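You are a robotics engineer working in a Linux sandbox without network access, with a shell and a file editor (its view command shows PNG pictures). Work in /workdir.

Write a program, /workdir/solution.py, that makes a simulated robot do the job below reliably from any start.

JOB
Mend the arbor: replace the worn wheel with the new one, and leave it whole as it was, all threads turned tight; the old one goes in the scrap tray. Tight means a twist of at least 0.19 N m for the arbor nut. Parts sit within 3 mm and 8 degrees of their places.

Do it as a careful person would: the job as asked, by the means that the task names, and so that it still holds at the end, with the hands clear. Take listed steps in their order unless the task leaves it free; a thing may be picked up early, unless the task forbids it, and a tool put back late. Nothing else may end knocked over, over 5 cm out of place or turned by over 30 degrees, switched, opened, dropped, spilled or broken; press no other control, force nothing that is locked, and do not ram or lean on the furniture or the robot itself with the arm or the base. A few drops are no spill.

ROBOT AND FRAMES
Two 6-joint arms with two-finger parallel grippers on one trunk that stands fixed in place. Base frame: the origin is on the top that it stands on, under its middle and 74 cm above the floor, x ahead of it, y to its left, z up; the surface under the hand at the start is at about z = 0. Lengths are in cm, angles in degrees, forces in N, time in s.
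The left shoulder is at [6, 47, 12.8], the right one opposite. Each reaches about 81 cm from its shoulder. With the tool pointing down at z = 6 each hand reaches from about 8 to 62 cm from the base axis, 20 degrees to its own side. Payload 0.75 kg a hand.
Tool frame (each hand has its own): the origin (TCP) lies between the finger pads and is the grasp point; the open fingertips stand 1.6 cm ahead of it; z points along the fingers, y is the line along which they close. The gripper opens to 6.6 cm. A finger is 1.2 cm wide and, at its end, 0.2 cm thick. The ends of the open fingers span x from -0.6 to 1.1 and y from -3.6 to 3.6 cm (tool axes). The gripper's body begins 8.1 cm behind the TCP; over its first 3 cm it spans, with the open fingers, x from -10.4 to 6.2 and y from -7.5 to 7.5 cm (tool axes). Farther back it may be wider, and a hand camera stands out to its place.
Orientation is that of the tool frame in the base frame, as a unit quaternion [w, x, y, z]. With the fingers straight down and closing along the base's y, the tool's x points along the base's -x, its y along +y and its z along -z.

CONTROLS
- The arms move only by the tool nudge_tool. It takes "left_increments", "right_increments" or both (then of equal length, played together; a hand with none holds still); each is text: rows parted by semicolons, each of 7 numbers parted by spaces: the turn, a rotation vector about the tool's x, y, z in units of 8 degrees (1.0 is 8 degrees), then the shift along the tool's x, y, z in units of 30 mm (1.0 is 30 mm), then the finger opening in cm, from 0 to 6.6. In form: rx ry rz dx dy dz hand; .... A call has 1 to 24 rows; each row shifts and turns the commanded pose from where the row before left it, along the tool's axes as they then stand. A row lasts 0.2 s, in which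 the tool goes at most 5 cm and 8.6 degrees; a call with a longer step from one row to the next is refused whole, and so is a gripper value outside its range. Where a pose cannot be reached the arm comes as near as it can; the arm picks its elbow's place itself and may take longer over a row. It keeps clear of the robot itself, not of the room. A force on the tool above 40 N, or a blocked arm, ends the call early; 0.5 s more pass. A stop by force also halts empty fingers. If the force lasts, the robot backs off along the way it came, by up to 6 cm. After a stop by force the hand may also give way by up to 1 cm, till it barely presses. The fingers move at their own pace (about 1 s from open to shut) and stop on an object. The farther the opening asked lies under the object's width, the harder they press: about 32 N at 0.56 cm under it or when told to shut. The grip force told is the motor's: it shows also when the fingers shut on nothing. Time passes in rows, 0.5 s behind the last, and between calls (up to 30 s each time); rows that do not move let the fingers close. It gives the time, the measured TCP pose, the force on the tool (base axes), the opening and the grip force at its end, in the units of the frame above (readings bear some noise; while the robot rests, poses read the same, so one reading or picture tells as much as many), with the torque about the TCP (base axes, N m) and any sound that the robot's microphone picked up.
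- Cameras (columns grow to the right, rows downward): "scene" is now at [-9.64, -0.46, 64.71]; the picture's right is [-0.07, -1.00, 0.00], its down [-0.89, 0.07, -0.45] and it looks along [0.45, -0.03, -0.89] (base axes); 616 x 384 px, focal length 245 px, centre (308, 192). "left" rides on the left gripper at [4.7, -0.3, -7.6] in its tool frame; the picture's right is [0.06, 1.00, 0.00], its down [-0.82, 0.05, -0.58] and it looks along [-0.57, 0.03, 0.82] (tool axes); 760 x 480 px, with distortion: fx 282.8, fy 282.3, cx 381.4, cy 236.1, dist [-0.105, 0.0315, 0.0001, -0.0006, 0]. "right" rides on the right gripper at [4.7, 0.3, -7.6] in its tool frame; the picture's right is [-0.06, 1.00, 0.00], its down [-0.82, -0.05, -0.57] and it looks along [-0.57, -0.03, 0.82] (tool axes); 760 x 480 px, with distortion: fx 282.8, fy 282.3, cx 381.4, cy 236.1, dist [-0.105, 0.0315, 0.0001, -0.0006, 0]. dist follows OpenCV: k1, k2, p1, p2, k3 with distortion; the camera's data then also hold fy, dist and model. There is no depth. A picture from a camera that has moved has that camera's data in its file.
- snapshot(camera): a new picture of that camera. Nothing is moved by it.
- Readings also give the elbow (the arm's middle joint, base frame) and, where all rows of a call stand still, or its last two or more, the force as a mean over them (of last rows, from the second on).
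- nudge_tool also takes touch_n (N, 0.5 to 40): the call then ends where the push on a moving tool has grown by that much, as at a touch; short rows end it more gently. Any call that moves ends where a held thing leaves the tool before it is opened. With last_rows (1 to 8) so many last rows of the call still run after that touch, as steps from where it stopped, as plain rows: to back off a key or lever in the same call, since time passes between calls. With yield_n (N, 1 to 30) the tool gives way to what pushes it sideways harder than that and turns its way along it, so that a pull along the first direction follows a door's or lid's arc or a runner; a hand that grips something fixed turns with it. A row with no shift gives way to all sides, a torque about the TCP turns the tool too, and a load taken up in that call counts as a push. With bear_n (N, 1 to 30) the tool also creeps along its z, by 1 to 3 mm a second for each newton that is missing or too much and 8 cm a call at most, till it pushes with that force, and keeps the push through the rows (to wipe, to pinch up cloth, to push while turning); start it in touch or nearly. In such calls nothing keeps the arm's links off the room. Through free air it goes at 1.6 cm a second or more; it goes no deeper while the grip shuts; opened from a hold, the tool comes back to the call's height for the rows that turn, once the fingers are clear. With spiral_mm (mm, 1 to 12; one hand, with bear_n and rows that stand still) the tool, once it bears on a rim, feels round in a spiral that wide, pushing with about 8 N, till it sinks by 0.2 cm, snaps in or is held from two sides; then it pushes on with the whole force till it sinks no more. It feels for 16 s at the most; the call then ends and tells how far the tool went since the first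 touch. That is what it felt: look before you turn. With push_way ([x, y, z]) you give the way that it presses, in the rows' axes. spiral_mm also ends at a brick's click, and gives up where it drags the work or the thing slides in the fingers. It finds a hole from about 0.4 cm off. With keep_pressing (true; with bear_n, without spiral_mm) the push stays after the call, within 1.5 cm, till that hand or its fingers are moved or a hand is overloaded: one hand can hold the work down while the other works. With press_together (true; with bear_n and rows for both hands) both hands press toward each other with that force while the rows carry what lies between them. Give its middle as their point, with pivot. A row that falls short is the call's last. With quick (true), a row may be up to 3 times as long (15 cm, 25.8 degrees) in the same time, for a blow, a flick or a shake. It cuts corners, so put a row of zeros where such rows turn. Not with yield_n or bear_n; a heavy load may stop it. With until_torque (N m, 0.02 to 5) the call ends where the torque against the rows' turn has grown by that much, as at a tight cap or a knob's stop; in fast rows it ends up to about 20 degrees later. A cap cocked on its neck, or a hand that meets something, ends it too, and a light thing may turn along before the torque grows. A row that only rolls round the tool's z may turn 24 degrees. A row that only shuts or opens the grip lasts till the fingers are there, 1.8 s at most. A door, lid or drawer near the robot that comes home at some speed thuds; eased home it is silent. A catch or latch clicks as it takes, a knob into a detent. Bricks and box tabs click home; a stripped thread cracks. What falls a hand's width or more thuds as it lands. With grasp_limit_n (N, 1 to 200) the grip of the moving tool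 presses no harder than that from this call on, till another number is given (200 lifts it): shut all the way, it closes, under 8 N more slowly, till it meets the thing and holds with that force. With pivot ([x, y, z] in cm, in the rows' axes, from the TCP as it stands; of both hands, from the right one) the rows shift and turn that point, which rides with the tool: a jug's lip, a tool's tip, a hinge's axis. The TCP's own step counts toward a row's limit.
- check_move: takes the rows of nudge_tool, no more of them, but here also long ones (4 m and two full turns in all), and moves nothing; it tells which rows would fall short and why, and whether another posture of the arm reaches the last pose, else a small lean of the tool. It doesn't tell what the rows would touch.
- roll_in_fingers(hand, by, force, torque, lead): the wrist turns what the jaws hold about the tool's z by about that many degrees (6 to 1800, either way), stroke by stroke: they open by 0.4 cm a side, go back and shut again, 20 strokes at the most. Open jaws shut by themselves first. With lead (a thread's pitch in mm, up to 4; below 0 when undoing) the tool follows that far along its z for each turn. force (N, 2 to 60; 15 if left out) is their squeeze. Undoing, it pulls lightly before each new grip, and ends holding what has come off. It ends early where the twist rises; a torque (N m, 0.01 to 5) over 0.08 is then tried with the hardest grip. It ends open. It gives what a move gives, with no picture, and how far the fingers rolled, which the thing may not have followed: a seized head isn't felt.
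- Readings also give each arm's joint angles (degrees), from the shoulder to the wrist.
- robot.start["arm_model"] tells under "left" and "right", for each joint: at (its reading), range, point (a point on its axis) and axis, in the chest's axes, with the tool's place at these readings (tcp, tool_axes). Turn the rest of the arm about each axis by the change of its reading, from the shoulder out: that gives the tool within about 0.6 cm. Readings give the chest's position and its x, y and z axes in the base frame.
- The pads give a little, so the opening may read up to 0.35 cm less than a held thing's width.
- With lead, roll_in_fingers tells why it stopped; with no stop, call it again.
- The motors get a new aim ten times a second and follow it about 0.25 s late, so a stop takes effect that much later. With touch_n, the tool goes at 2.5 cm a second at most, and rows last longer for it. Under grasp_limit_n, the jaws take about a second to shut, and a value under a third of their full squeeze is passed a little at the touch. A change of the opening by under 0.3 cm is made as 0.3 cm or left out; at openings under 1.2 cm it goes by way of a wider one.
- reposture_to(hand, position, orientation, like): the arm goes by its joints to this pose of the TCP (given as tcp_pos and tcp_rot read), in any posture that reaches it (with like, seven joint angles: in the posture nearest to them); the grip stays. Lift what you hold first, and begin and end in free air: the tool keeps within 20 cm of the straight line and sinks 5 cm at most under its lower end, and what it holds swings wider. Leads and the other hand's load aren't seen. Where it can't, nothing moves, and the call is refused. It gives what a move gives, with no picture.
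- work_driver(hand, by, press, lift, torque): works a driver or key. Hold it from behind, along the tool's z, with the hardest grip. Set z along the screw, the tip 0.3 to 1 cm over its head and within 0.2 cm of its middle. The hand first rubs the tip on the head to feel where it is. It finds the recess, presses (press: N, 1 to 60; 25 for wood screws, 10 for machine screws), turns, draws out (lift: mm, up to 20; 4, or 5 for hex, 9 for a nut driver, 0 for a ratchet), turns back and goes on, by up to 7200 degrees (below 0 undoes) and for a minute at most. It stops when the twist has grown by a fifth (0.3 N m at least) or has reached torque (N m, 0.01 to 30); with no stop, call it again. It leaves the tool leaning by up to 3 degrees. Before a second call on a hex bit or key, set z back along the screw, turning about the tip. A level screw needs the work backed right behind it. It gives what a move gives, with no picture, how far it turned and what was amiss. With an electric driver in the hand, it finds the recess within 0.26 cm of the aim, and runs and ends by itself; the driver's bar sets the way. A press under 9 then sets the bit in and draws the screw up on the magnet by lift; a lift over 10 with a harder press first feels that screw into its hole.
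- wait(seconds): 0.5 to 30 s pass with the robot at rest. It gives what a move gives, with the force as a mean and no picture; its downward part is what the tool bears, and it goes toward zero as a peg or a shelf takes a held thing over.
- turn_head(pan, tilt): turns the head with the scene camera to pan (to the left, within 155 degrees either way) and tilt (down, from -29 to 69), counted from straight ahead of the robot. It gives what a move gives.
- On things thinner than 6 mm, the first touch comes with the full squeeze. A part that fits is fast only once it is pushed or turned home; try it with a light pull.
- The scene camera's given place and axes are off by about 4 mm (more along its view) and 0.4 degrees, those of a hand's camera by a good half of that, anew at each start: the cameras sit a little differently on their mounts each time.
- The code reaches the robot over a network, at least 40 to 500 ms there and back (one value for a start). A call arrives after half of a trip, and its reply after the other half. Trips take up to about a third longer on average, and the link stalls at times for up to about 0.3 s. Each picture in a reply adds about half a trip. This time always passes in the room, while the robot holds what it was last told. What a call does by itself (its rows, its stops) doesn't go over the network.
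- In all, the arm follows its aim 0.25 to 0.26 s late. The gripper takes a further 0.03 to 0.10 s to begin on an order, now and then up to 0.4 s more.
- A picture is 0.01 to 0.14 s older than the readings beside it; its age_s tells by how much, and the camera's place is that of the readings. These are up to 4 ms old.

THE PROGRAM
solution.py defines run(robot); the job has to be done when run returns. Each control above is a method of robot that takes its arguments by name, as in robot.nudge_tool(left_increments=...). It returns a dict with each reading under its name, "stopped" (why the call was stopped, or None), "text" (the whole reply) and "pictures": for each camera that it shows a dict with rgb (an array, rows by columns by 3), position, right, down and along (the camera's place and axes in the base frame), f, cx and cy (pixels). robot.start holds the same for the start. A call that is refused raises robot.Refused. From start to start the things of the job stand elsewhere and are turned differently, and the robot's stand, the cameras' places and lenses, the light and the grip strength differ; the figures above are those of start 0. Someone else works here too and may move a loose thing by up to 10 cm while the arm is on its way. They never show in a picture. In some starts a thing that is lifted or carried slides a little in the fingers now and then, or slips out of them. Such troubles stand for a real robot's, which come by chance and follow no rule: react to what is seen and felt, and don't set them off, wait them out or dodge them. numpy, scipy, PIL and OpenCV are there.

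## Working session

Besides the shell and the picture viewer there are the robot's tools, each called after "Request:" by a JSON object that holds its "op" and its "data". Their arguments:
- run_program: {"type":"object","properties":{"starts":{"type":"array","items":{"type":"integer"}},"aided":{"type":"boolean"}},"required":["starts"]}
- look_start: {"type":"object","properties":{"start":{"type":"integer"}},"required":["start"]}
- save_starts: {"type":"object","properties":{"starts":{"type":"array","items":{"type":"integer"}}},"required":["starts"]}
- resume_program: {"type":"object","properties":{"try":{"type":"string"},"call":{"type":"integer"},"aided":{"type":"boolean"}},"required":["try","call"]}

Start 0 reads:
time: 0.0
left_tcp_pos: [29.92, 18.75, 28.4]
left_tcp_rot: [-0.005, 0.003, 1.0, 0.005]
left_contact_force: [1.2, -0.1, -0.2]
left_torque: [0.02, 0.04, -0.03]
left_width: 6.6
left_grip_force: 0.1
left_joint angles: [49.7, 3.8, 0.0, 74.6, 0.1, 102.5, 49.4]
left_elbow: [11.1, 40.99, 42.31]
right_tcp_pos: [27.26, -9.36, 28.28]
right_tcp_rot: [-0.004, -0.002, 1.0, -0.008]
right_contact_force: [0.6, -0.3, 0.0]
right_torque: [0.04, 0.0, 0.0]
right_width: 6.6
right_grip_force: 0.1
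right_joint angles: [60.5, 18.0, 0.0, 55.0, 0.1, 108.0, 60.2]
right_elbow: [13.3, -34.0, 39.49]
chest position: [-0.01, -0.01, 12.8]
chest axes: [[1.0, -0.0004, 0.0], [0.0004, 1.0, 0.0], [0.0, 0.0, 1.0]]
head pan, tilt: [-4.2, 63.0]
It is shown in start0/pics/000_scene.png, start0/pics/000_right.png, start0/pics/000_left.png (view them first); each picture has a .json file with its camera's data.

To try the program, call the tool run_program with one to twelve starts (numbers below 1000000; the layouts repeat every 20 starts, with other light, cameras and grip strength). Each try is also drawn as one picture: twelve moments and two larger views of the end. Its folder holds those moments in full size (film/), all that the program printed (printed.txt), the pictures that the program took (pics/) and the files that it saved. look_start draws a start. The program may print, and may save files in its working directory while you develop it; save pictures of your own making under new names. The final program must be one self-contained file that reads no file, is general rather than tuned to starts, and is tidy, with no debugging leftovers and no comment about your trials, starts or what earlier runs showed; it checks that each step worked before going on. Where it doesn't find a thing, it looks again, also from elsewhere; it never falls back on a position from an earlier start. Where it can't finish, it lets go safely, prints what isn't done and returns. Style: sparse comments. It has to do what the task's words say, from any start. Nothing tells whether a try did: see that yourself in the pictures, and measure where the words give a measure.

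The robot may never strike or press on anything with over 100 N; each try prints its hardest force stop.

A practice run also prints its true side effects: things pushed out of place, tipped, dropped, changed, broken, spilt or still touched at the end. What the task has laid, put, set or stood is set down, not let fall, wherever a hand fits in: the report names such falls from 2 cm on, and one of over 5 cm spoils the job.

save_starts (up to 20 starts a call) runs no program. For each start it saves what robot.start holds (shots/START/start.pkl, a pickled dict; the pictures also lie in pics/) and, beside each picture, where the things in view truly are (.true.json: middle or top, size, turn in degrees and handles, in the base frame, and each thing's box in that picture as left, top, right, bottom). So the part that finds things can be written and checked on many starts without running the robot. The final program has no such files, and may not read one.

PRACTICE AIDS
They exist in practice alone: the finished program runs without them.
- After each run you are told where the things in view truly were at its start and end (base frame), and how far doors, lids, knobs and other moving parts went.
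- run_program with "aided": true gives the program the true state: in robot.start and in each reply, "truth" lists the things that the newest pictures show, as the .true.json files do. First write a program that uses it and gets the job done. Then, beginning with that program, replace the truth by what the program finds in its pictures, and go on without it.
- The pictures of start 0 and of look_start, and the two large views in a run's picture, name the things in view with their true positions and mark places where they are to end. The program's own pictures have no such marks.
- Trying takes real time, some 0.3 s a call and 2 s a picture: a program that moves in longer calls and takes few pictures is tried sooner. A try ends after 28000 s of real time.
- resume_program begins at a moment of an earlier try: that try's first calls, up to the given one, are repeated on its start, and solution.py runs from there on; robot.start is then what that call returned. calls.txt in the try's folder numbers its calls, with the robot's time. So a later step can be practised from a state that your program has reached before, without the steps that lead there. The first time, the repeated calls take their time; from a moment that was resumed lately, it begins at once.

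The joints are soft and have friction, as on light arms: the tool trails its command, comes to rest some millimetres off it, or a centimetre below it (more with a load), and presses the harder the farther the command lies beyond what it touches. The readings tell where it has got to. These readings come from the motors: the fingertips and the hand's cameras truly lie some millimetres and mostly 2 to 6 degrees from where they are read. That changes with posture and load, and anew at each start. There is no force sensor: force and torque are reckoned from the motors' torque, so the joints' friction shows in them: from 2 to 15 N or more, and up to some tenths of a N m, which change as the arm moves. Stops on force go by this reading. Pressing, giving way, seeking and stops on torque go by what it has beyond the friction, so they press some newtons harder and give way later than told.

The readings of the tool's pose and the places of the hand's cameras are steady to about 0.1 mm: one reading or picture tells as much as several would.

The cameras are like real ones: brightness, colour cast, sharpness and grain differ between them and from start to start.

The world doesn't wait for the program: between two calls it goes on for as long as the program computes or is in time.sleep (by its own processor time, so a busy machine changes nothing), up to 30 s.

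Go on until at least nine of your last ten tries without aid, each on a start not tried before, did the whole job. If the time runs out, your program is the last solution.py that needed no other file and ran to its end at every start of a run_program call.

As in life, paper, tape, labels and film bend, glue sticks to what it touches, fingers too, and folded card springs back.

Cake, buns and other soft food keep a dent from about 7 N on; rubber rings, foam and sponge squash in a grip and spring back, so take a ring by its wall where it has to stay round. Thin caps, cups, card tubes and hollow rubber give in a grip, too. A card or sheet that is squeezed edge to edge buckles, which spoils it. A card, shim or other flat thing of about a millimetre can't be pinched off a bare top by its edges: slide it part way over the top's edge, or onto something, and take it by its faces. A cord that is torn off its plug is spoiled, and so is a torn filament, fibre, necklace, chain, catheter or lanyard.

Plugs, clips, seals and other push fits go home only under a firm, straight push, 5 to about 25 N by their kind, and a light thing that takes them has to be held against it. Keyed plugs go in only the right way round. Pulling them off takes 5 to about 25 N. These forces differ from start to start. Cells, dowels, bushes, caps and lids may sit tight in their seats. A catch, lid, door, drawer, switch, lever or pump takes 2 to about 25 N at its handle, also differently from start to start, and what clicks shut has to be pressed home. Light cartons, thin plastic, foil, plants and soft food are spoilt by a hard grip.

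```bash
cd /workdir; ls -laR . | head -50; cat start0/pics/*.json; nproc; free -g; python3 -V
```

```text
.:
total 16
drwxr-xr-x  4 agent agent 4096 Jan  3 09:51 .
drwxr-xr-x 22 root  root  4096 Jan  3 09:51 ..
drwxr-xr-x  2 agent agent 4096 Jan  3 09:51 pics
drwxr-xr-x  3 agent agent 4096 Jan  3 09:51 start0

./pics:
total 8
drwxr-xr-x 2 agent agent 4096 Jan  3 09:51 .
drwxr-xr-x 4 agent agent 4096 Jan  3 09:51 ..

./start0:
total 12
drwxr-xr-x 3 agent agent 4096 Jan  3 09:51 .
drwxr-xr-x 4 agent agent 4096 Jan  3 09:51 ..
drwxr-xr-x 2 agent agent 4096 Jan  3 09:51 pics

./start0/pics:
total 1204
drwxr-xr-x 2 agent agent   4096 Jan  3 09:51 .
drwxr-xr-x 3 agent agent   4096 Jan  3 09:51 ..
-rw-r--r-- 1 agent agent    270 Jan  1  1970 000_left.json
-rw-r--r-- 1 agent agent 517653 Jan  1  1970 000_left.png
-rw-r--r-- 1 agent agent    274 Jan  1  1970 000_right.json
-rw-r--r-- 1 agent agent 405240 Jan  1  1970 000_right.png
-rw-r--r-- 1 agent agent    196 Jan  1  1970 000_scene.json
-rw-r--r-- 1 agent agent 285468 Jan  1  1970 000_scene.png
{"position": [25.35, 18.4, 35.97], "right": [-0.0559, 0.9983, 0.0112], "down": [0.8225, 0.0398, 0.5674], "along": [0.566, 0.0409, -0.8234], "f": 282.8, "cx": 381.4, "cy": 236.1, "fy": 282.3, "dist": [-0.105, 0.0315, 0.0001, -0.0006, 0], "model": "radial", "age_s": 0.04}{"position": [22.68, -8.96, 35.85], "right": [0.055, 0.9984, -0.0149], "down": [0.8217, -0.0368, 0.5688], "along": [0.5673, -0.0435, -0.8224], "f": 282.8, "cx": 381.4, "cy": 236.1, "fy": 282.3, "dist": [-0.105, 0.0315, 0.0001, -0.0006, 0], "model": "radial", "age_s": 0.036}{"position": [-9.64, -0.46, 64.71], "right": [-0.0732, -0.9973, 0.0], "down": [-0.8882, 0.0652, -0.4547], "along": [0.4535, -0.0333, -0.8906], "f": 245.0, "cx": 308.0, "cy": 192.0, "age_s": 0.045}2
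               total        used        free      shared  buff/cache   available
Mem:               3           0           3           0           0           3
Swap:              0           0           0
Python 3.13.15
```

View /workdir/start0/pics/000_scene.png

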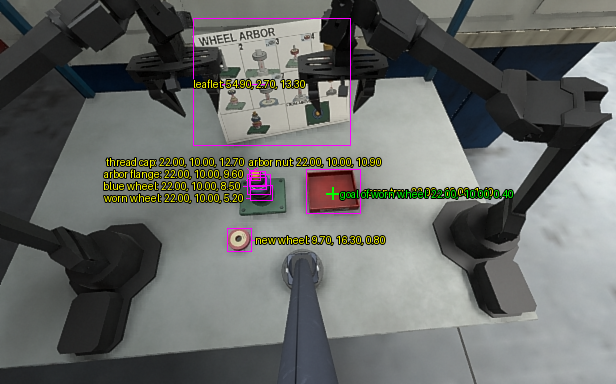

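View /workdir/start0/pics/000_right.png

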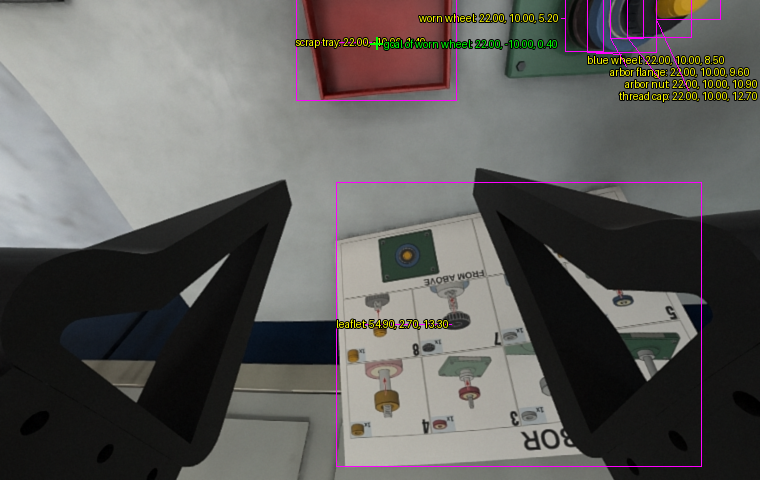

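View /workdir/start0/pics/000_left.png

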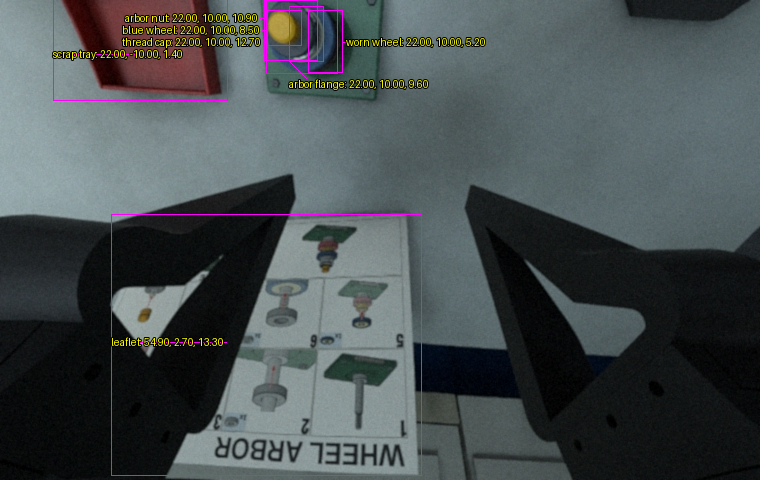

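Request:
{"op": "save_starts", "data": {"starts": [0,1,2,3,4,5,6,7,8,9,10,11,12,13,14,15,16,17,18,19]}}

```text
shots/0: start.pkl, pics/000_scene.true.json, pics/000_right.true.json, pics/000_left.true.json
shots/1: start.pkl, pics/000_scene.true.json, pics/000_right.true.json, pics/000_left.true.json
shots/2: start.pkl, pics/000_scene.true.json, pics/000_right.true.json, pics/000_left.true.json
shots/3: start.pkl, pics/000_scene.true.json, pics/000_right.true.json, pics/000_left.true.json
shots/4: start.pkl, pics/000_scene.true.json, pics/000_right.true.json, pics/000_left.true.json
shots/5: start.pkl, pics/000_scene.true.json, pics/000_right.true.json, pics/000_left.true.json
shots/6: start.pkl, pics/000_scene.true.json, pics/000_right.true.json, pics/000_left.true.json
shots/7: start.pkl, pics/000_scene.true.json, pics/000_right.true.json, pics/000_left.true.json
shots/8: start.pkl, pics/000_scene.true.json, pics/000_right.true.json, pics/000_left.true.json
shots/9: start.pkl, pics/000_scene.true.json, pics/000_right.true.json, pics/000_left.true.json
shots/10: start.pkl, pics/000_scene.true.json, pics/000_right.true.json, pics/000_left.true.json
shots/11: start.pkl, pics/000_scene.true.json, pics/000_right.true.json, pics/000_left.true.json
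shots/12: start.pkl, pics/000_scene.true.json, pics/000_right.true.json, pics/000_left.true.json
shots/13: start.pkl, pics/000_scene.true.json, pics/000_right.true.json, pics/000_left.true.json
shots/14: start.pkl, pics/000_scene.true.json, pics/000_right.true.json, pics/000_left.true.json
shots/15: start.pkl, pics/000_scene.true.json, pics/000_right.true.json, pics/000_left.true.json
shots/16: start.pkl, pics/000_scene.true.json, pics/000_right.true.json, pics/000_left.true.json
shots/17: start.pkl, pics/000_scene.true.json, pics/000_right.true.json, pics/000_left.true.json
shots/18: start.pkl, pics/000_scene.true.json, pics/000_right.true.json, pics/000_left.true.json
shots/19: start.pkl, pics/000_scene.true.json, pics/000_right.true.json, pics/000_left.true.json
```

Request:
{"op": "look_start", "data": {"start": 1}}

```text
time: 0.0
left_tcp_pos: [27.21, 9.4, 28.31]
left_tcp_rot: [-0.004, 0.003, 1.0, 0.007]
left_contact_force: [-0.7, 0.2, -0.2]
left_torque: [-0.02, 0.0, -0.01]
left_width: 6.59
left_grip_force: 0.2
left_joint angles: [60.5, 17.7, 0.0, 55.5, 0.1, 107.8, 60.2]
left_elbow: [13.3, 34.1, 39.61]
right_tcp_pos: [32.09, -14.66, 28.28]
right_tcp_rot: [-0.005, -0.002, 1.0, -0.007]
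right_contact_force: [0.0, -0.2, -0.6]
right_torque: [0.03, -0.05, -0.01]
right_width: 6.59
right_grip_force: 0.1
right_joint angles: [51.1, 13.8, 0.0, 61.3, 0.0, 106.0, 50.8]
right_elbow: [14.11, -37.01, 40.48]
chest position: [-0.0, 0.02, 12.79]
chest axes: [[1.0, -0.0004, 0.0], [0.0004, 1.0, 0.0], [0.0, 0.0, 1.0]]
head pan, tilt: [25.7, 68.8]
pictures: runs/002_start1/pics/000_scene.png, runs/002_start1/pics/000_right.png, runs/002_start1/pics/000_left.png
```

```bash
cd /workdir; cat shots/0/pics/000_scene.true.json; echo; python3 -c "
import pickle,json
d=pickle.load(open('shots/0/start.pkl','rb'))
for k,v in d.items():
    if k!='pictures': print(k,':',v)
print({k:{a:(b if a!='rgb' else b.shape) for a,b in v.items()} for k,v in d['pictures'].items()})
for s in range(20):
    print(s)
    for t in json.load(open(f'shots/{s}/pics/000_scene.true.json')): print('   ',t)
" | cut -c1-1500 | head -120
```

```text
{"time_s": 0.0, "things": [{"name": "new wheel", "centre": [9.7, 16.3, 0.8], "size": [5.8, 5.8, 1.6], "yaw": 22.0, "tilt": 0, "foot_top_z": [0.0, 1.6], "box": [227, 228, 251, 251]}, {"name": "blue wheel", "centre": [22.0, 10.0, 8.5], "size": [5.8, 5.8, 1.3], "yaw": -90.0, "tilt": 0, "foot_top_z": [7.8, 9.1], "box": [247, 174, 270, 194]}, {"name": "arbor flange", "centre": [22.0, 10.0, 9.6], "size": [4.0, 4.0, 1.0], "yaw": -90.0, "tilt": 0, "foot_top_z": [9.1, 10.1], "box": [250, 177, 266, 189]}, {"name": "arbor nut", "centre": [22.0, 10.0, 10.9], "size": [3.8, 3.6, 1.5], "yaw": -90.0, "tilt": 0, "foot_top_z": [10.2, 11.7], "box": [249, 171, 265, 186]}, {"name": "thread cap", "centre": [22.0, 10.0, 12.7], "size": [2.0, 2.0, 1.6], "yaw": -90.0, "tilt": 0, "foot_top_z": [11.9, 13.5], "box": [251, 171, 260, 180]}, {"name": "worn wheel", "centre": [22.0, 10.0, 5.2],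 "size": [5.8, 5.8, 1.6], "yaw": -90.0, "tilt": 0, "foot_top_z": [4.4, 6.0], "box": [250, 185, 272, 200]}, {"name": "scrap tray", "top": [22.0, -10.0, 0.4], "size": [12.8, 10.8], "yaw": -90.0}, {"name": "scrap tray", "centre": [22.0, -10.0, 1.4], "size": [14.0, 12.0, 2.8], "yaw": -90.0, "tilt": 0, "foot_top_z": [0.0, 2.8], "box": [306, 169, 360, 213]}, {"name": "leaflet", "centre": [54.9, 2.7, 13.3], "size": [42.0, 19.3, 26.5], "yaw": -80.0, "tilt": 0, "foot_top_z": [0.0, 26.5], "box": [193, 18, 350, 145]}]}
stopped : None
text : time: 0.0
left_tcp_pos: [29.92, 18.75, 28.4]
left_tcp_rot: [-0.005, 0.003, 1.0, 0.005]
left_contact_force: [1.2, -0.1, -0.2]
left_torque: [0.02, 0.04, -0.03]
left_width: 6.6
left_grip_force: 0.1
left_joint angles: [49.7, 3.8, 0.0, 74.6, 0.1, 102.5, 49.4]
left_elbow: [11.1, 40.99, 42.31]
right_tcp_pos: [27.26, -9.36, 28.28]
right_tcp_rot: [-0.004, -0.002, 1.0, -0.008]
right_contact_force: [0.6, -0.3, 0.0]
right_torque: [0.04, 0.0, 0.0]
right_width: 6.6
right_grip_force: 0.1
right_joint angles: [60.5, 18.0, 0.0, 55.0, 0.1, 108.0, 60.2]
right_elbow: [13.3, -34.0, 39.49]
chest position: [-0.01, -0.01, 12.8]
chest axes: [[1.0, -0.0004, 0.0], [0.0004, 1.0, 0.0], [0.0, 0.0, 1.0]]
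head pan, tilt: [-4.2, 63.0]
time : 0.0
left_tcp_pos : [29.92, 18.75, 28.4]
left_tcp_rot : [-0.005, 0.003, 1.0, 0.005]
left_contact_force : [1.2, -0.1, -0.2]
left_torque : [0.02, 0.04, -0.03]
left_width : 6.6
left_grip_force : 0.1
left_joint angles : [49.7, 3.8, 0.0, 74.6, 0.1, 102.5, 49.4]
left_elbow : [11.1, 40.99, 42.31]
right_tcp_pos : [27.26, -9.36, 28.28]
right_tcp_rot : [-0.004, -0.002, 1.0, -0.008]
right_contact_force : [0.6, -0.3, 0.0]
right_torque : [0.04, 0.0, 0.0]
right_width : 6.6
right_grip_force : 0.1
right_joint angles : [60.5, 18.0, 0.0, 55.0, 0.1, 108.0, 60.2]
right_elbow : [13.3, -34.0, 39.49]
chest position : [-0.01, -0.01, 12.8]
chest axes : [[1.0, -0.0004, 0.0], [0.0004, 1.0, 0.0], [0.0, 0.0, 1.0]]
head pan, tilt : [-4.2, 63.0]
arm_model : {'left': {'at': [49.69, 3.79, 0.01, 74.6, 0.1, 102.48, 49.41], 'range': [[-175.0, 175.0], [-104.0, 70.0], [0.0, 0.0], [2.0, 178.0], [-175.0, 175.0], [-105.0, 126.0], [-175.0, 175.0]], 'point': [[6.0, 47.0, -4.8], [6.0, 47.0, 0.0], [6.0, 47.0, 0.0], [11.13, 40.96, 29.54], [23.8, 26.02, 33.57], [30.14, 18.55, 35.58], [30.02, 18.66, 25.11]], 'axis': [[0.0, 0.0, -1.0], [0.7625, 0.647, 0.0], [0.0, 0.0, 0.0], [0.7625, 0.647, 0.0], [-0.6337, 0.7469, -0.2012], [0.7628, 0.6467, -0.0018], [0.0111, -0.0104, 0.9999]], 'slides': [False, False, False, False, False, False, False], 'tcp': [29.92, 18.76, 15.61], 'tool_axes': [[-0.9999, 0.0043, 0.0104], [0.0045, 0.9999, 0.0104], [-0.0103, 0.0104, -0.9999]]}, 'right': {'at': [60.5, 18.0, 0.0, 54.99, 0.07, 108.03, 60.25], 'range': [[-175.0, 175.0], [-104.0, 70.0], [0.0, 0.0], [2.0, 178.0], [-175.0, 175.0], [-105.0, 126.0], [-175.0, 175.0]], 'point': [[6.0, -47.0, -4.8], [6.0, -47.0, 0.0], [6.0, -47.0, 0.0], [13.35, -34.0, 26.7], [22.77, -17.36, 32.55], [27.48, -9.04, 35.47], [27.38,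 -9.19, 25.0]], 'axis': [[0.0, 0.0, 1.0], [-0.8703, 0.4924, 0.0], [0.0, 0.0, 0.0], [-0.8703, 0.4924, 0.0], [0.4709, 0.8322, 0.2926], [-0.8705, 0.4921, 0.0011], [-0.0097, -0.0149, -0.9998]], 'slides': [False, False, False, False, False, False, False], 'tcp': [27.29, -9.33, 15.5], 'tool_axes': [[-1.0, -0.0039, 0.009], [-0.004, 0.9999, -0.0149], [-0.0089, -0.0149, -0.9999]]}}
{'scene': {'position': array([-9.64, -0.46, 64.71]), 'right': array([-0.0732, -0.9973,  0.    ]), 'down': array([-0.8882,  0.0652, -0.4547]), 'along': array([ 0.4535, -0.0333, -0.8906]), 'f': 245.0, 'cx': 308.0, 'cy': 192.0, 'age_s': 0.045, 'rgb': (384, 616, 3)}, 'right': {'position': array([22.68, -8.96, 35.85]), 'right': array([ 0.055 ,  0.9984, -0.0149]), 'down': array([ 0.8217, -0.0368,  0.5688]), 'along': array([ 0.5673, -0.0435, -0.8224]), 'f': 282.8, 'cx': 381.4, 'cy': 236.1, 'fy': 282.3, 'dist': array([-1.05e-01,  3.15e-02,  1.00e-04, -6.00e-04,  0.00e+00]), 'model': 'radial', 'age_s': 0.036, 'rgb': (480, 760, 3)}, 'left': {'position': array([25.35, 18.4 , 35.97]), 'right': array([-0.0559,  0.9983,  0.0112]), 'down': array([0.8225, 0.0398, 0.5674]), 'along': array([ 0.566 ,  0.0409, -0.8234]), 'f': 282.8, 'cx': 381.4, 'cy': 236.1, 'fy': 282.3, 'dist': array([-1.05e-01,  3.15e-02,  1.00e-04, -6.00e-04,  0.00e+00]), 'model': 'radial', 'age_s': 0.04, 'rgb': (480, 760, 3)}}
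0
    time_s
    things
1
    time_s
    things
2
    time_s
    things
3
    time_s
    things
4
    time_s
    things
5
    time_s
    things
6
    time_s
    things
7
    time_s
    things
8
    time_s
    things
9
    time_s
    things
10
    time_s
    things
11
    time_s
    things
12
    time_s
    things
13
    time_s
    things
14
    time_s
    things
15
    time_s
    things
16
    time_s
    things
17
    time_s
    things
18
    time_s
    things
19
    time_s
    things
```

View /workdir/runs/002_start1/pics/000_scene.png

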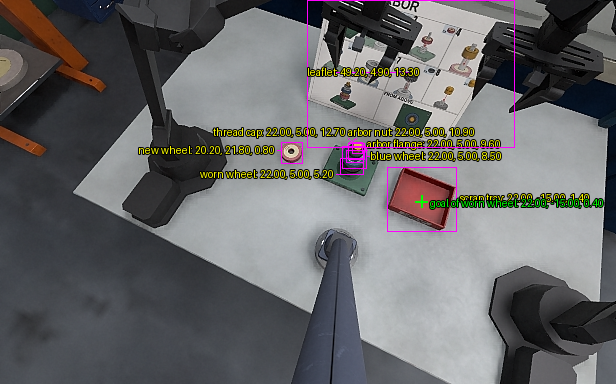

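```bash
cd /workdir; python3 -c "
import pickle,json
for s in range(20):
    d=pickle.load(open(f'shots/{s}/start.pkl','rb'))
    print(s, d['head pan, tilt'], d['left_tcp_pos'], d['right_tcp_pos'], d['pictures']['scene']['position'], d['pictures']['scene']['f'], d['pictures']['left']['f'],d['arm_model']['left']['point'][0])
    for t in json.load(open(f'shots/{s}/pics/000_scene.true.json'))['things']: 
        if 'centre' in t: print('   ',t['name'],t['centre'],t['size'],t['yaw'],t['foot_top_z'])
"
python3 -c "
from PIL import Image
for k in range(2):
  W=Image.new('RGB',(616*3,384*4))
  for i in range(10):
    W.paste(Image.open(f'/workdir/shots/{k*10+i}/pics/000_scene.png'),(616*(i%3),384*(i//3)))
  W.save(f'/tmp/m{k}.png')
"
```

```text
0 [-4.2, 63.0] [29.92, 18.75, 28.4] [27.26, -9.36, 28.28] [-9.64 -0.46 64.71] 245.0 282.8 [6.0, 47.0, -4.8]
    new wheel [9.7, 16.3, 0.8] [5.8, 5.8, 1.6] 22.0 [0.0, 1.6]
    blue wheel [22.0, 10.0, 8.5] [5.8, 5.8, 1.3] -90.0 [7.8, 9.1]
    arbor flange [22.0, 10.0, 9.6] [4.0, 4.0, 1.0] -90.0 [9.1, 10.1]
    arbor nut [22.0, 10.0, 10.9] [3.8, 3.6, 1.5] -90.0 [10.2, 11.7]
    thread cap [22.0, 10.0, 12.7] [2.0, 2.0, 1.6] -90.0 [11.9, 13.5]
    worn wheel [22.0, 10.0, 5.2] [5.8, 5.8, 1.6] -90.0 [4.4, 6.0]
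    scrap tray [22.0, -10.0, 1.4] [14.0, 12.0, 2.8] -90.0 [0.0, 2.8]
    leaflet [54.9, 2.7, 13.3] [42.0, 19.3, 26.5] -80.0 [0.0, 26.5]
1 [25.7, 68.8] [27.21, 9.4, 28.31] [32.09, -14.66, 28.28] [-10.92   2.45  64.11] 257.3 282.8 [6.0, 47.0, -4.8]
    new wheel [20.2, 21.8, 0.8] [5.8, 5.8, 1.6] 167.0 [0.0, 1.6]
    blue wheel [22.0, 5.0, 8.5] [5.8, 5.8, 1.3] -90.0 [7.8, 9.1]
    arbor flange [22.0, 5.0, 9.6] [4.0, 4.0, 1.0] -90.0 [9.1, 10.1]
    arbor nut [22.0, 5.0, 10.9] [3.8, 3.6, 1.5] -90.0 [10.2, 11.7]
    thread cap [22.0, 5.0, 12.7] [2.0, 2.0, 1.6] -90.0 [11.9, 13.5]
    worn wheel [22.0, 5.0, 5.2] [5.8, 5.8, 1.6] -90.0 [4.4, 6.0]
    leaflet [49.2, 4.9, 13.3] [42.0, 19.3, 26.5] -89.0 [0.0, 26.5]
    scrap tray [22.0, -15.0, 1.4] [14.0, 12.0, 2.8] -90.0 [0.0, 2.8]
2 [-14.0, 66.2] [27.09, 9.84, 28.31] [31.45, -15.96, 28.35] [-10.21  -1.43  64.36] 288.6 282.8 [6.0, 47.0, -4.8]
    new wheel [10.3, 13.9, 0.8] [5.8, 5.8, 1.6] 102.0 [0.0, 1.6]
    blue wheel [27.0, 5.0, 8.5] [5.8, 5.8, 1.3] -90.0 [7.8, 9.1]
    arbor flange [27.0, 5.0, 9.6] [4.0, 4.0, 1.0] -90.0 [9.1, 10.1]
    arbor nut [27.0, 5.0, 10.9] [3.8, 3.6, 1.5] -90.0 [10.2, 11.7]
    thread cap [27.0, 5.0, 12.7] [2.0, 2.0, 1.6] -90.0 [11.9, 13.5]
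    worn wheel [27.0, 5.0, 5.2] [5.8, 5.8, 1.6] -90.0 [4.4, 6.0]
    scrap tray [27.0, -15.0, 1.4] [14.0, 12.0, 2.8] -90.0 [0.0, 2.8]
    leaflet [49.0, 22.9, 13.3] [42.0, 19.3, 26.5] -75.0 [0.0, 26.5]
3 [5.1, 66.5] [28.22, 21.33, 30.89] [27.39, -9.06, 28.34] [-10.08   0.53  64.34] 266.0 282.8 [6.0, 47.0, -4.8]
    new wheel [5.2, 13.1, 0.8] [5.8, 5.8, 1.6] -67.0 [0.0, 1.6]
    blue wheel [22.0, 10.0, 8.5] [5.8, 5.8, 1.3] -90.0 [7.8, 9.1]
    arbor flange [22.0, 10.0, 9.6] [4.0, 4.0, 1.0] -90.0 [9.1, 10.1]
    arbor nut [22.0, 10.0, 10.9] [3.8, 3.6, 1.5] -90.0 [10.2, 11.7]
    thread cap [22.0, 10.0, 12.7] [2.0, 2.0, 1.6] -90.0 [11.9, 13.5]
    worn wheel [22.0, 10.0, 5.2] [5.8, 5.8, 1.6] -90.0 [4.4, 6.0]
    scrap tray [22.0, -10.0, 1.4] [14.0, 12.0, 2.8] -90.0 [0.0, 2.8]
    leaflet [51.3, 11.6, 13.3] [42.0, 19.3, 26.5] -79.0 [0.0, 26.5]
4 [17.1, 50.4] [32.27, 14.38, 28.3] [26.75, -10.77, 28.37] [-8.61  2.27 66.26] 246.3 282.8 [6.0, 47.0, -4.8]
    new wheel [18.6, 9.1, 0.8] [5.8, 5.8, 1.6] 9.0 [0.0, 1.6]
    blue wheel [27.0, 5.0, 8.5] [5.8, 5.8, 1.3] -90.0 [7.8, 9.1]
    arbor flange [27.0, 5.0, 9.6] [4.0, 4.0, 1.0] -90.0 [9.1, 10.1]
    arbor nut [27.0, 5.0, 10.9] [3.8, 3.6, 1.5] -90.0 [10.2, 11.7]
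    thread cap [27.0, 5.0, 12.7] [2.0, 2.0, 1.6] -90.0 [11.9, 13.5]
    worn wheel [27.0, 5.0, 5.2] [5.8, 5.8, 1.6] -90.0 [4.4, 6.0]
    leaflet [47.8, 9.7, 13.3] [42.0, 19.3, 26.5] -81.0 [0.0, 26.5]
    scrap tray [27.0, -15.0, 1.4] [14.0, 12.0, 2.8] -90.0 [0.0, 2.8]
5 [-1.7, 62.6] [29.77, 19.13, 28.39] [27.19, -9.73, 28.28] [-9.59 -0.18 64.75] 281.6 282.8 [6.0, 47.0, -4.8]
    new wheel [30.0, 22.4, 0.8] [5.8, 5.8, 1.6] -174.0 [0.0, 1.6]
    blue wheel [22.0, 10.0, 8.5] [5.8, 5.8, 1.3] -90.0 [7.8, 9.1]
    arbor flange [22.0, 10.0, 9.6] [4.0, 4.0, 1.0] -90.0 [9.1, 10.1]
    arbor nut [22.0, 10.0, 10.9] [3.8, 3.6, 1.5] -90.0 [10.2, 11.7]
    thread cap [22.0, 10.0, 12.7] [2.0, 2.0, 1.6] -90.0 [11.9, 13.5]
    worn wheel [22.0, 10.0, 5.2] [5.8, 5.8, 1.6] -90.0 [4.4, 6.0]
    scrap tray [22.0, -10.0, 1.4] [14.0, 12.0, 2.8] -90.0 [0.0, 2.8]
    leaflet [50.9, 17.5, 13.3] [42.0, 19.3, 26.5] -101.0 [0.0, 26.5]
6 [21.2, 54.2] [31.01, 16.87, 30.46] [26.96, -10.24, 28.32] [-9.13  2.67 65.76] 239.4 282.8 [6.0, 47.0, -4.8]
    new wheel [16.3, 19.9, 0.8] [5.8, 5.8, 1.6] -47.0 [0.0, 1.6]
    blue wheel [27.0, 10.0, 8.5] [5.8, 5.8, 1.3] -90.0 [7.8, 9.1]
    arbor flange [27.0, 10.0, 9.6] [4.0, 4.0, 1.0] -90.0 [9.1, 10.1]
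    arbor nut [27.0, 10.0, 10.9] [3.8, 3.6, 1.5] -90.0 [10.2, 11.7]
    thread cap [27.0, 10.0, 12.7] [2.0, 2.0, 1.6] -90.0 [11.9, 13.5]
    worn wheel [27.0, 10.0, 5.2] [5.8, 5.8, 1.6] -90.0 [4.4, 6.0]
    scrap tray [27.0, -10.0, 1.4] [14.0, 12.0, 2.8] -90.0 [0.0, 2.8]
    leaflet [52.2, 7.4, 13.3] [42.0, 19.3, 26.5] -92.0 [0.0, 26.5]
7 [6.5, 62.4] [29.85, 18.99, 30.91] [27.31, -9.17, 28.3] [-9.59  0.74 64.78] 253.3 282.8 [6.0, 47.0, -4.8]
    new wheel [19.2, 20.2, 0.8] [5.8, 5.8, 1.6] -112.0 [0.0, 1.6]
    blue wheel [22.0, 10.0, 8.5] [5.8, 5.8, 1.3] -90.0 [7.8, 9.1]
    arbor flange [22.0, 10.0, 9.6] [4.0, 4.0, 1.0] -90.0 [9.1, 10.1]
    arbor nut [22.0, 10.0, 10.9] [3.8, 3.6, 1.5] -90.0 [10.2, 11.7]
    thread cap [22.0, 10.0, 12.7] [2.0, 2.0, 1.6] -90.0 [11.9, 13.5]
    worn wheel [22.0, 10.0, 5.2] [5.8, 5.8, 1.6] -90.0 [4.4, 6.0]
    scrap tray [22.0, -10.0, 1.4] [14.0, 12.0, 2.8] -90.0 [0.0, 2.8]
    leaflet [53.1, 23.6, 13.3] [42.0, 19.3, 26.5] -101.0 [0.0, 26.5]
8 [6.0, 64.1] [29.57, 19.36, 32.19] [28.3, -5.76, 28.25] [-9.8   0.66 64.59] 284.1 282.8 [6.0, 47.0, -4.8]
    new wheel [12.2, 23.8, 0.8] [5.8, 5.8, 1.6] -9.0 [0.0, 1.6]
    blue wheel [22.0, 10.0, 8.5] [5.8, 5.8, 1.3] -90.0 [7.8, 9.1]
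    arbor flange [22.0, 10.0, 9.6] [4.0, 4.0, 1.0] -90.0 [9.1, 10.1]
    arbor nut [22.0, 10.0, 10.9] [3.8, 3.6, 1.5] -90.0 [10.2, 11.7]
    thread cap [22.0, 10.0, 12.7] [2.0, 2.0, 1.6] -90.0 [11.9, 13.5]
    worn wheel [22.0, 10.0, 5.2] [5.8, 5.8, 1.6] -90.0 [4.4, 6.0]
    scrap tray [22.0, -10.0, 1.4] [14.0, 12.0, 2.8] -90.0 [0.0, 2.8]
    leaflet [49.9, 5.3, 13.3] [42.0, 19.3, 26.5] -74.0 [0.0, 26.5]
9 [-1.8, 53.4] [26.74, 10.79, 28.32] [30.57, -17.67, 28.38] [-8.55 -0.23 65.87] 271.4 282.8 [6.0, 47.0, -4.8]
    new wheel [36.6, 6.8, 0.8] [5.8, 5.8, 1.6] 58.0 [0.0, 1.6]
    wheel spacer [27.0, 5.0, 6.9] [3.6, 3.6, 1.8] -90.0 [6.0, 7.8]
    blue wheel [27.0, 5.0, 8.5] [5.8, 5.8, 1.3] -90.0 [7.8, 9.1]
    arbor flange [27.0, 5.0, 9.6] [4.0, 4.0, 1.0] -90.0 [9.1, 10.1]
    arbor nut [27.0, 5.0, 10.9] [3.8, 3.6, 1.5] -90.0 [10.2, 11.7]
    thread cap [27.0, 5.0, 12.7] [2.0, 2.0, 1.6] -90.0 [11.9, 13.5]
    worn wheel [27.0, 5.0, 5.2] [5.8, 5.8, 1.6] -90.0 [4.4, 6.0]
    scrap tray [27.0, -15.0, 1.4] [14.0, 12.0, 2.8] -90.0 [0.0, 2.8]
    leaflet [57.9, 5.9, 13.3] [42.0, 19.3, 26.5] -99.0 [0.0, 26.5]
10 [14.4, 64.0] [26.98, 10.21, 28.29] [31.38, -16.11, 28.3] [-9.95  1.55 64.6 ] 260.8 282.8 [6.0, 47.0, -4.8]
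    new wheel [16.9, 32.1, 0.8] [5.8, 5.8, 1.6] -9.0 [0.0, 1.6]
    blue wheel [22.0, 5.0, 8.5] [5.8, 5.8, 1.3] -90.0 [7.8, 9.1]
    arbor flange [22.0, 5.0, 9.6] [4.0, 4.0, 1.0] -90.0 [9.1, 10.1]
    arbor nut [22.0, 5.0, 10.9] [3.8, 3.6, 1.5] -90.0 [10.2, 11.7]
    thread cap [22.0, 5.0, 12.7] [2.0, 2.0, 1.6] -90.0 [11.9, 13.5]
    worn wheel [22.0, 5.0, 5.2] [5.8, 5.8, 1.6] -90.0 [4.4, 6.0]
    leaflet [47.2, 8.5, 13.3] [42.0, 19.3, 26.5] -96.0 [0.0, 26.5]
    scrap tray [22.0, -15.0, 1.4] [14.0, 12.0, 2.8] -90.0 [0.0, 2.8]
11 [2.0, 58.2] [32.04, 14.76, 28.35] [27.97, -7.05, 28.25] [-9.07  0.24 65.27] 234.0 282.8 [6.0, 47.0, -4.8]
    new wheel [33.9, 23.6, 0.8] [5.8, 5.8, 1.6] -130.0 [0.0, 1.6]
    blue wheel [27.0, 10.0, 8.5] [5.8, 5.8, 1.3] -90.0 [7.8, 9.1]
    arbor flange [27.0, 10.0, 9.6] [4.0, 4.0, 1.0] -90.0 [9.1, 10.1]
    arbor nut [27.0, 10.0, 10.9] [3.8, 3.6, 1.5] -90.0 [10.2, 11.7]
    thread cap [27.0, 10.0, 12.7] [2.0, 2.0, 1.6] -90.0 [11.9, 13.5]
    worn wheel [27.0, 10.0, 5.2] [5.8, 5.8, 1.6] -90.0 [4.4, 6.0]
    scrap tray [27.0, -10.0, 1.4] [14.0, 12.0, 2.8] -90.0 [0.0, 2.8]
    leaflet [56.4, 17.7, 13.3] [42.0, 19.3, 26.5] -98.0 [0.0, 26.5]
12 [-6.0, 56.4] [29.63, 19.26, 28.33] [28.55, -4.63, 28.27] [-8.91 -0.74 65.49] 266.1 282.8 [6.0, 47.0, -4.8]
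    new wheel [28.5, 28.3, 0.8] [5.8, 5.8, 1.6] 59.0 [0.0, 1.6]
    blue wheel [22.0, 10.0, 8.5] [5.8, 5.8, 1.3] -90.0 [7.8, 9.1]
    arbor flange [22.0, 10.0, 9.6] [4.0, 4.0, 1.0] -90.0 [9.1, 10.1]
    arbor nut [22.0, 10.0, 10.9] [3.8, 3.6, 1.5] -90.0 [10.2, 11.7]
    thread cap [22.0, 10.0, 12.7] [2.0, 2.0, 1.6] -90.0 [11.9, 13.5]
    worn wheel [22.0, 10.0, 5.2] [5.8, 5.8, 1.6] -90.0 [4.4, 6.0]
    scrap tray [22.0, -10.0, 1.4] [14.0, 12.0, 2.8] -90.0 [0.0, 2.8]
    leaflet [52.0, 28.0, 13.3] [42.0, 19.3, 26.5] -100.0 [0.0, 26.5]
13 [5.1, 65.8] [28.38, 21.12, 28.39] [28.39, -5.26, 28.27] [-10.     0.54  64.41] 286.6 282.8 [6.0, 47.0, -4.8]
    new wheel [8.3, 11.4, 0.8] [5.8, 5.8, 1.6] -48.0 [0.0, 1.6]
    blue wheel [22.0, 10.0, 8.5] [5.8, 5.8, 1.3] -90.0 [7.8, 9.1]
    arbor flange [22.0, 10.0, 9.6] [4.0, 4.0, 1.0] -90.0 [9.1, 10.1]
    arbor nut [22.0, 10.0, 10.9] [3.8, 3.6, 1.5] -90.0 [10.2, 11.7]
    thread cap [22.0, 10.0, 12.7] [2.0, 2.0, 1.6] -90.0 [11.9, 13.5]
    worn wheel [22.0, 10.0, 5.2] [5.8, 5.8, 1.6] -90.0 [4.4, 6.0]
    scrap tray [22.0, -10.0, 1.4] [14.0, 12.0, 2.8] -90.0 [0.0, 2.8]
    leaflet [50.5, 13.1, 13.3] [42.0, 19.3, 26.5] -82.0 [0.0, 26.5]
14 [29.5, 68.8] [31.08, 16.93, 31.18] [27.33, -9.17, 28.28] [-11.1    2.77  64.11] 253.0 282.8 [6.0, 47.0, -4.8]
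    new wheel [7.8, 18.0, 0.8] [5.8, 5.8, 1.6] 9.0 [0.0, 1.6]
    blue wheel [22.0, 10.0, 8.5] [5.8, 5.8, 1.3] -90.0 [7.8, 9.1]
    arbor flange [22.0, 10.0, 9.6] [4.0, 4.0, 1.0] -90.0 [9.1, 10.1]
    arbor nut [22.0, 10.0, 10.9] [3.8, 3.6, 1.5] -90.0 [10.2, 11.7]
    thread cap [22.0, 10.0, 12.7] [2.0, 2.0, 1.6] -90.0 [11.9, 13.5]
    worn wheel [22.0, 10.0, 5.2] [5.8, 5.8, 1.6] -90.0 [4.4, 6.0]
    leaflet [45.3, 20.2, 13.3] [42.0, 19.3, 26.5] -97.0 [0.0, 26.5]
    scrap tray [22.0, -10.0, 1.4] [14.0, 12.0, 2.8] -90.0 [0.0, 2.8]
15 [24.1, 61.3] [31.13, 16.78, 28.38] [27.72, -8.09, 28.29] [-9.99  2.69 64.91] 233.3 282.8 [6.0, 47.0, -4.8]
    new wheel [20.2, 32.4, 0.8] [5.8, 5.8, 1.6] 61.0 [0.0, 1.6]
    blue wheel [22.0, 10.0, 8.5] [5.8, 5.8, 1.3] -90.0 [7.8, 9.1]
    arbor flange [22.0, 10.0, 9.6] [4.0, 4.0, 1.0] -90.0 [9.1, 10.1]
    arbor nut [22.0, 10.0, 10.9] [3.8, 3.6, 1.5] -90.0 [10.2, 11.7]
    thread cap [22.0, 10.0, 12.7] [2.0, 2.0, 1.6] -90.0 [11.9, 13.5]
    worn wheel [22.0, 10.0, 5.2] [5.8, 5.8, 1.6] -90.0 [4.4, 6.0]
    leaflet [45.0, 7.4, 13.3] [42.0, 19.3, 26.5] -106.0 [0.0, 26.5]
    scrap tray [22.0, -10.0, 1.4] [14.0, 12.0, 2.8] -90.0 [0.0, 2.8]
16 [6.2, 62.3] [31.49, 16.05, 28.38] [28.29, -5.78, 28.25] [-9.58  0.7  64.79] 270.3 282.8 [6.0, 47.0, -4.8]
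    new wheel [27.1, 23.8, 0.8] [5.8, 5.8, 1.6] -38.0 [0.0, 1.6]
    blue wheel [22.0, 10.0, 8.5] [5.8, 5.8, 1.3] -90.0 [7.8, 9.1]
    arbor flange [22.0, 10.0, 9.6] [4.0, 4.0, 1.0] -90.0 [9.1, 10.1]
    arbor nut [22.0, 10.0, 10.9] [3.8, 3.6, 1.5] -90.0 [10.2, 11.7]
    thread cap [22.0, 10.0, 12.7] [2.0, 2.0, 1.6] -90.0 [11.9, 13.5]
    worn wheel [22.0, 10.0, 5.2] [5.8, 5.8, 1.6] -90.0 [4.4, 6.0]
    leaflet [49.3, 18.8, 13.3] [42.0, 19.3, 26.5] -102.0 [0.0, 26.5]
    scrap tray [22.0, -10.0, 1.4] [14.0, 12.0, 2.8] -90.0 [0.0, 2.8]
17 [19.3, 54.8] [30.26, 18.29, 28.38] [27.89, -7.27, 28.25] [-9.11  2.42 65.68] 238.2 282.8 [6.0, 47.0, -4.8]
    new wheel [15.7, 25.8, 0.8] [5.8, 5.8, 1.6] -8.0 [0.0, 1.6]
    blue wheel [22.0, 10.0, 8.5] [5.8, 5.8, 1.3] -90.0 [7.8, 9.1]
    arbor flange [22.0, 10.0, 9.6] [4.0, 4.0, 1.0] -90.0 [9.1, 10.1]
    arbor nut [22.0, 10.0, 10.9] [3.8, 3.6, 1.5] -90.0 [10.2, 11.7]
    thread cap [22.0, 10.0, 12.7] [2.0, 2.0, 1.6] -90.0 [11.9, 13.5]
    worn wheel [22.0, 10.0, 5.2] [5.8, 5.8, 1.6] -90.0 [4.4, 6.0]
    scrap tray [22.0, -10.0, 1.4] [14.0, 12.0, 2.8] -90.0 [0.0, 2.8]
    leaflet [52.6, 6.7, 13.3] [42.0, 19.3, 26.5] -82.0 [0.0, 26.5]
18 [20.5, 52.6] [29.39, 19.71, 28.45] [27.77, -7.82, 28.29] [-8.94  2.63 65.98] 232.3 282.8 [6.0, 47.0, -4.8]
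    new wheel [23.5, 23.3, 0.8] [5.8, 5.8, 1.6] -46.0 [0.0, 1.6]
    blue wheel [22.0, 10.0, 8.5] [5.8, 5.8, 1.3] -90.0 [7.8, 9.1]
    arbor flange [22.0, 10.0, 9.6] [4.0, 4.0, 1.0] -90.0 [9.1, 10.1]
    arbor nut [22.0, 10.0, 10.9] [3.8, 3.6, 1.5] -90.0 [10.2, 11.7]
    thread cap [22.0, 10.0, 12.7] [2.0, 2.0, 1.6] -90.0 [11.9, 13.5]
    worn wheel [22.0, 10.0, 5.2] [5.8, 5.8, 1.6] -90.0 [4.4, 6.0]
    scrap tray [22.0, -10.0, 1.4] [14.0, 12.0, 2.8] -90.0 [0.0, 2.8]
    leaflet [53.1, 4.4, 13.3] [42.0, 19.3, 26.5] -98.0 [0.0, 26.5]
19 [-4.0, 64.2] [31.11, 16.76, 28.36] [27.19, -9.53, 28.25] [-9.8  -0.44 64.58] 317.3 282.8 [6.0, 47.0, -4.8]
    new wheel [20.4, 19.7, 0.8] [5.8, 5.8, 1.6] -170.0 [0.0, 1.6]
    blue wheel [22.0, 10.0, 8.5] [5.8, 5.8, 1.3] -90.0 [7.8, 9.1]
    arbor flange [22.0, 10.0, 9.6] [4.0, 4.0, 1.0] -90.0 [9.1, 10.1]
    arbor nut [22.0, 10.0, 10.9] [3.8, 3.6, 1.5] -90.0 [10.2, 11.7]
    thread cap [22.0, 10.0, 12.7] [2.0, 2.0, 1.6] -90.0 [11.9, 13.5]
    worn wheel [22.0, 10.0, 5.2] [5.8, 5.8, 1.6] -90.0 [4.4, 6.0]
    leaflet [43.7, 27.6, 13.3] [42.0, 19.3, 26.5] -110.0 [0.0, 26.5]
    scrap tray [22.0, -10.0, 1.4] [14.0, 12.0, 2.8] -90.0 [0.0, 2.8]
```

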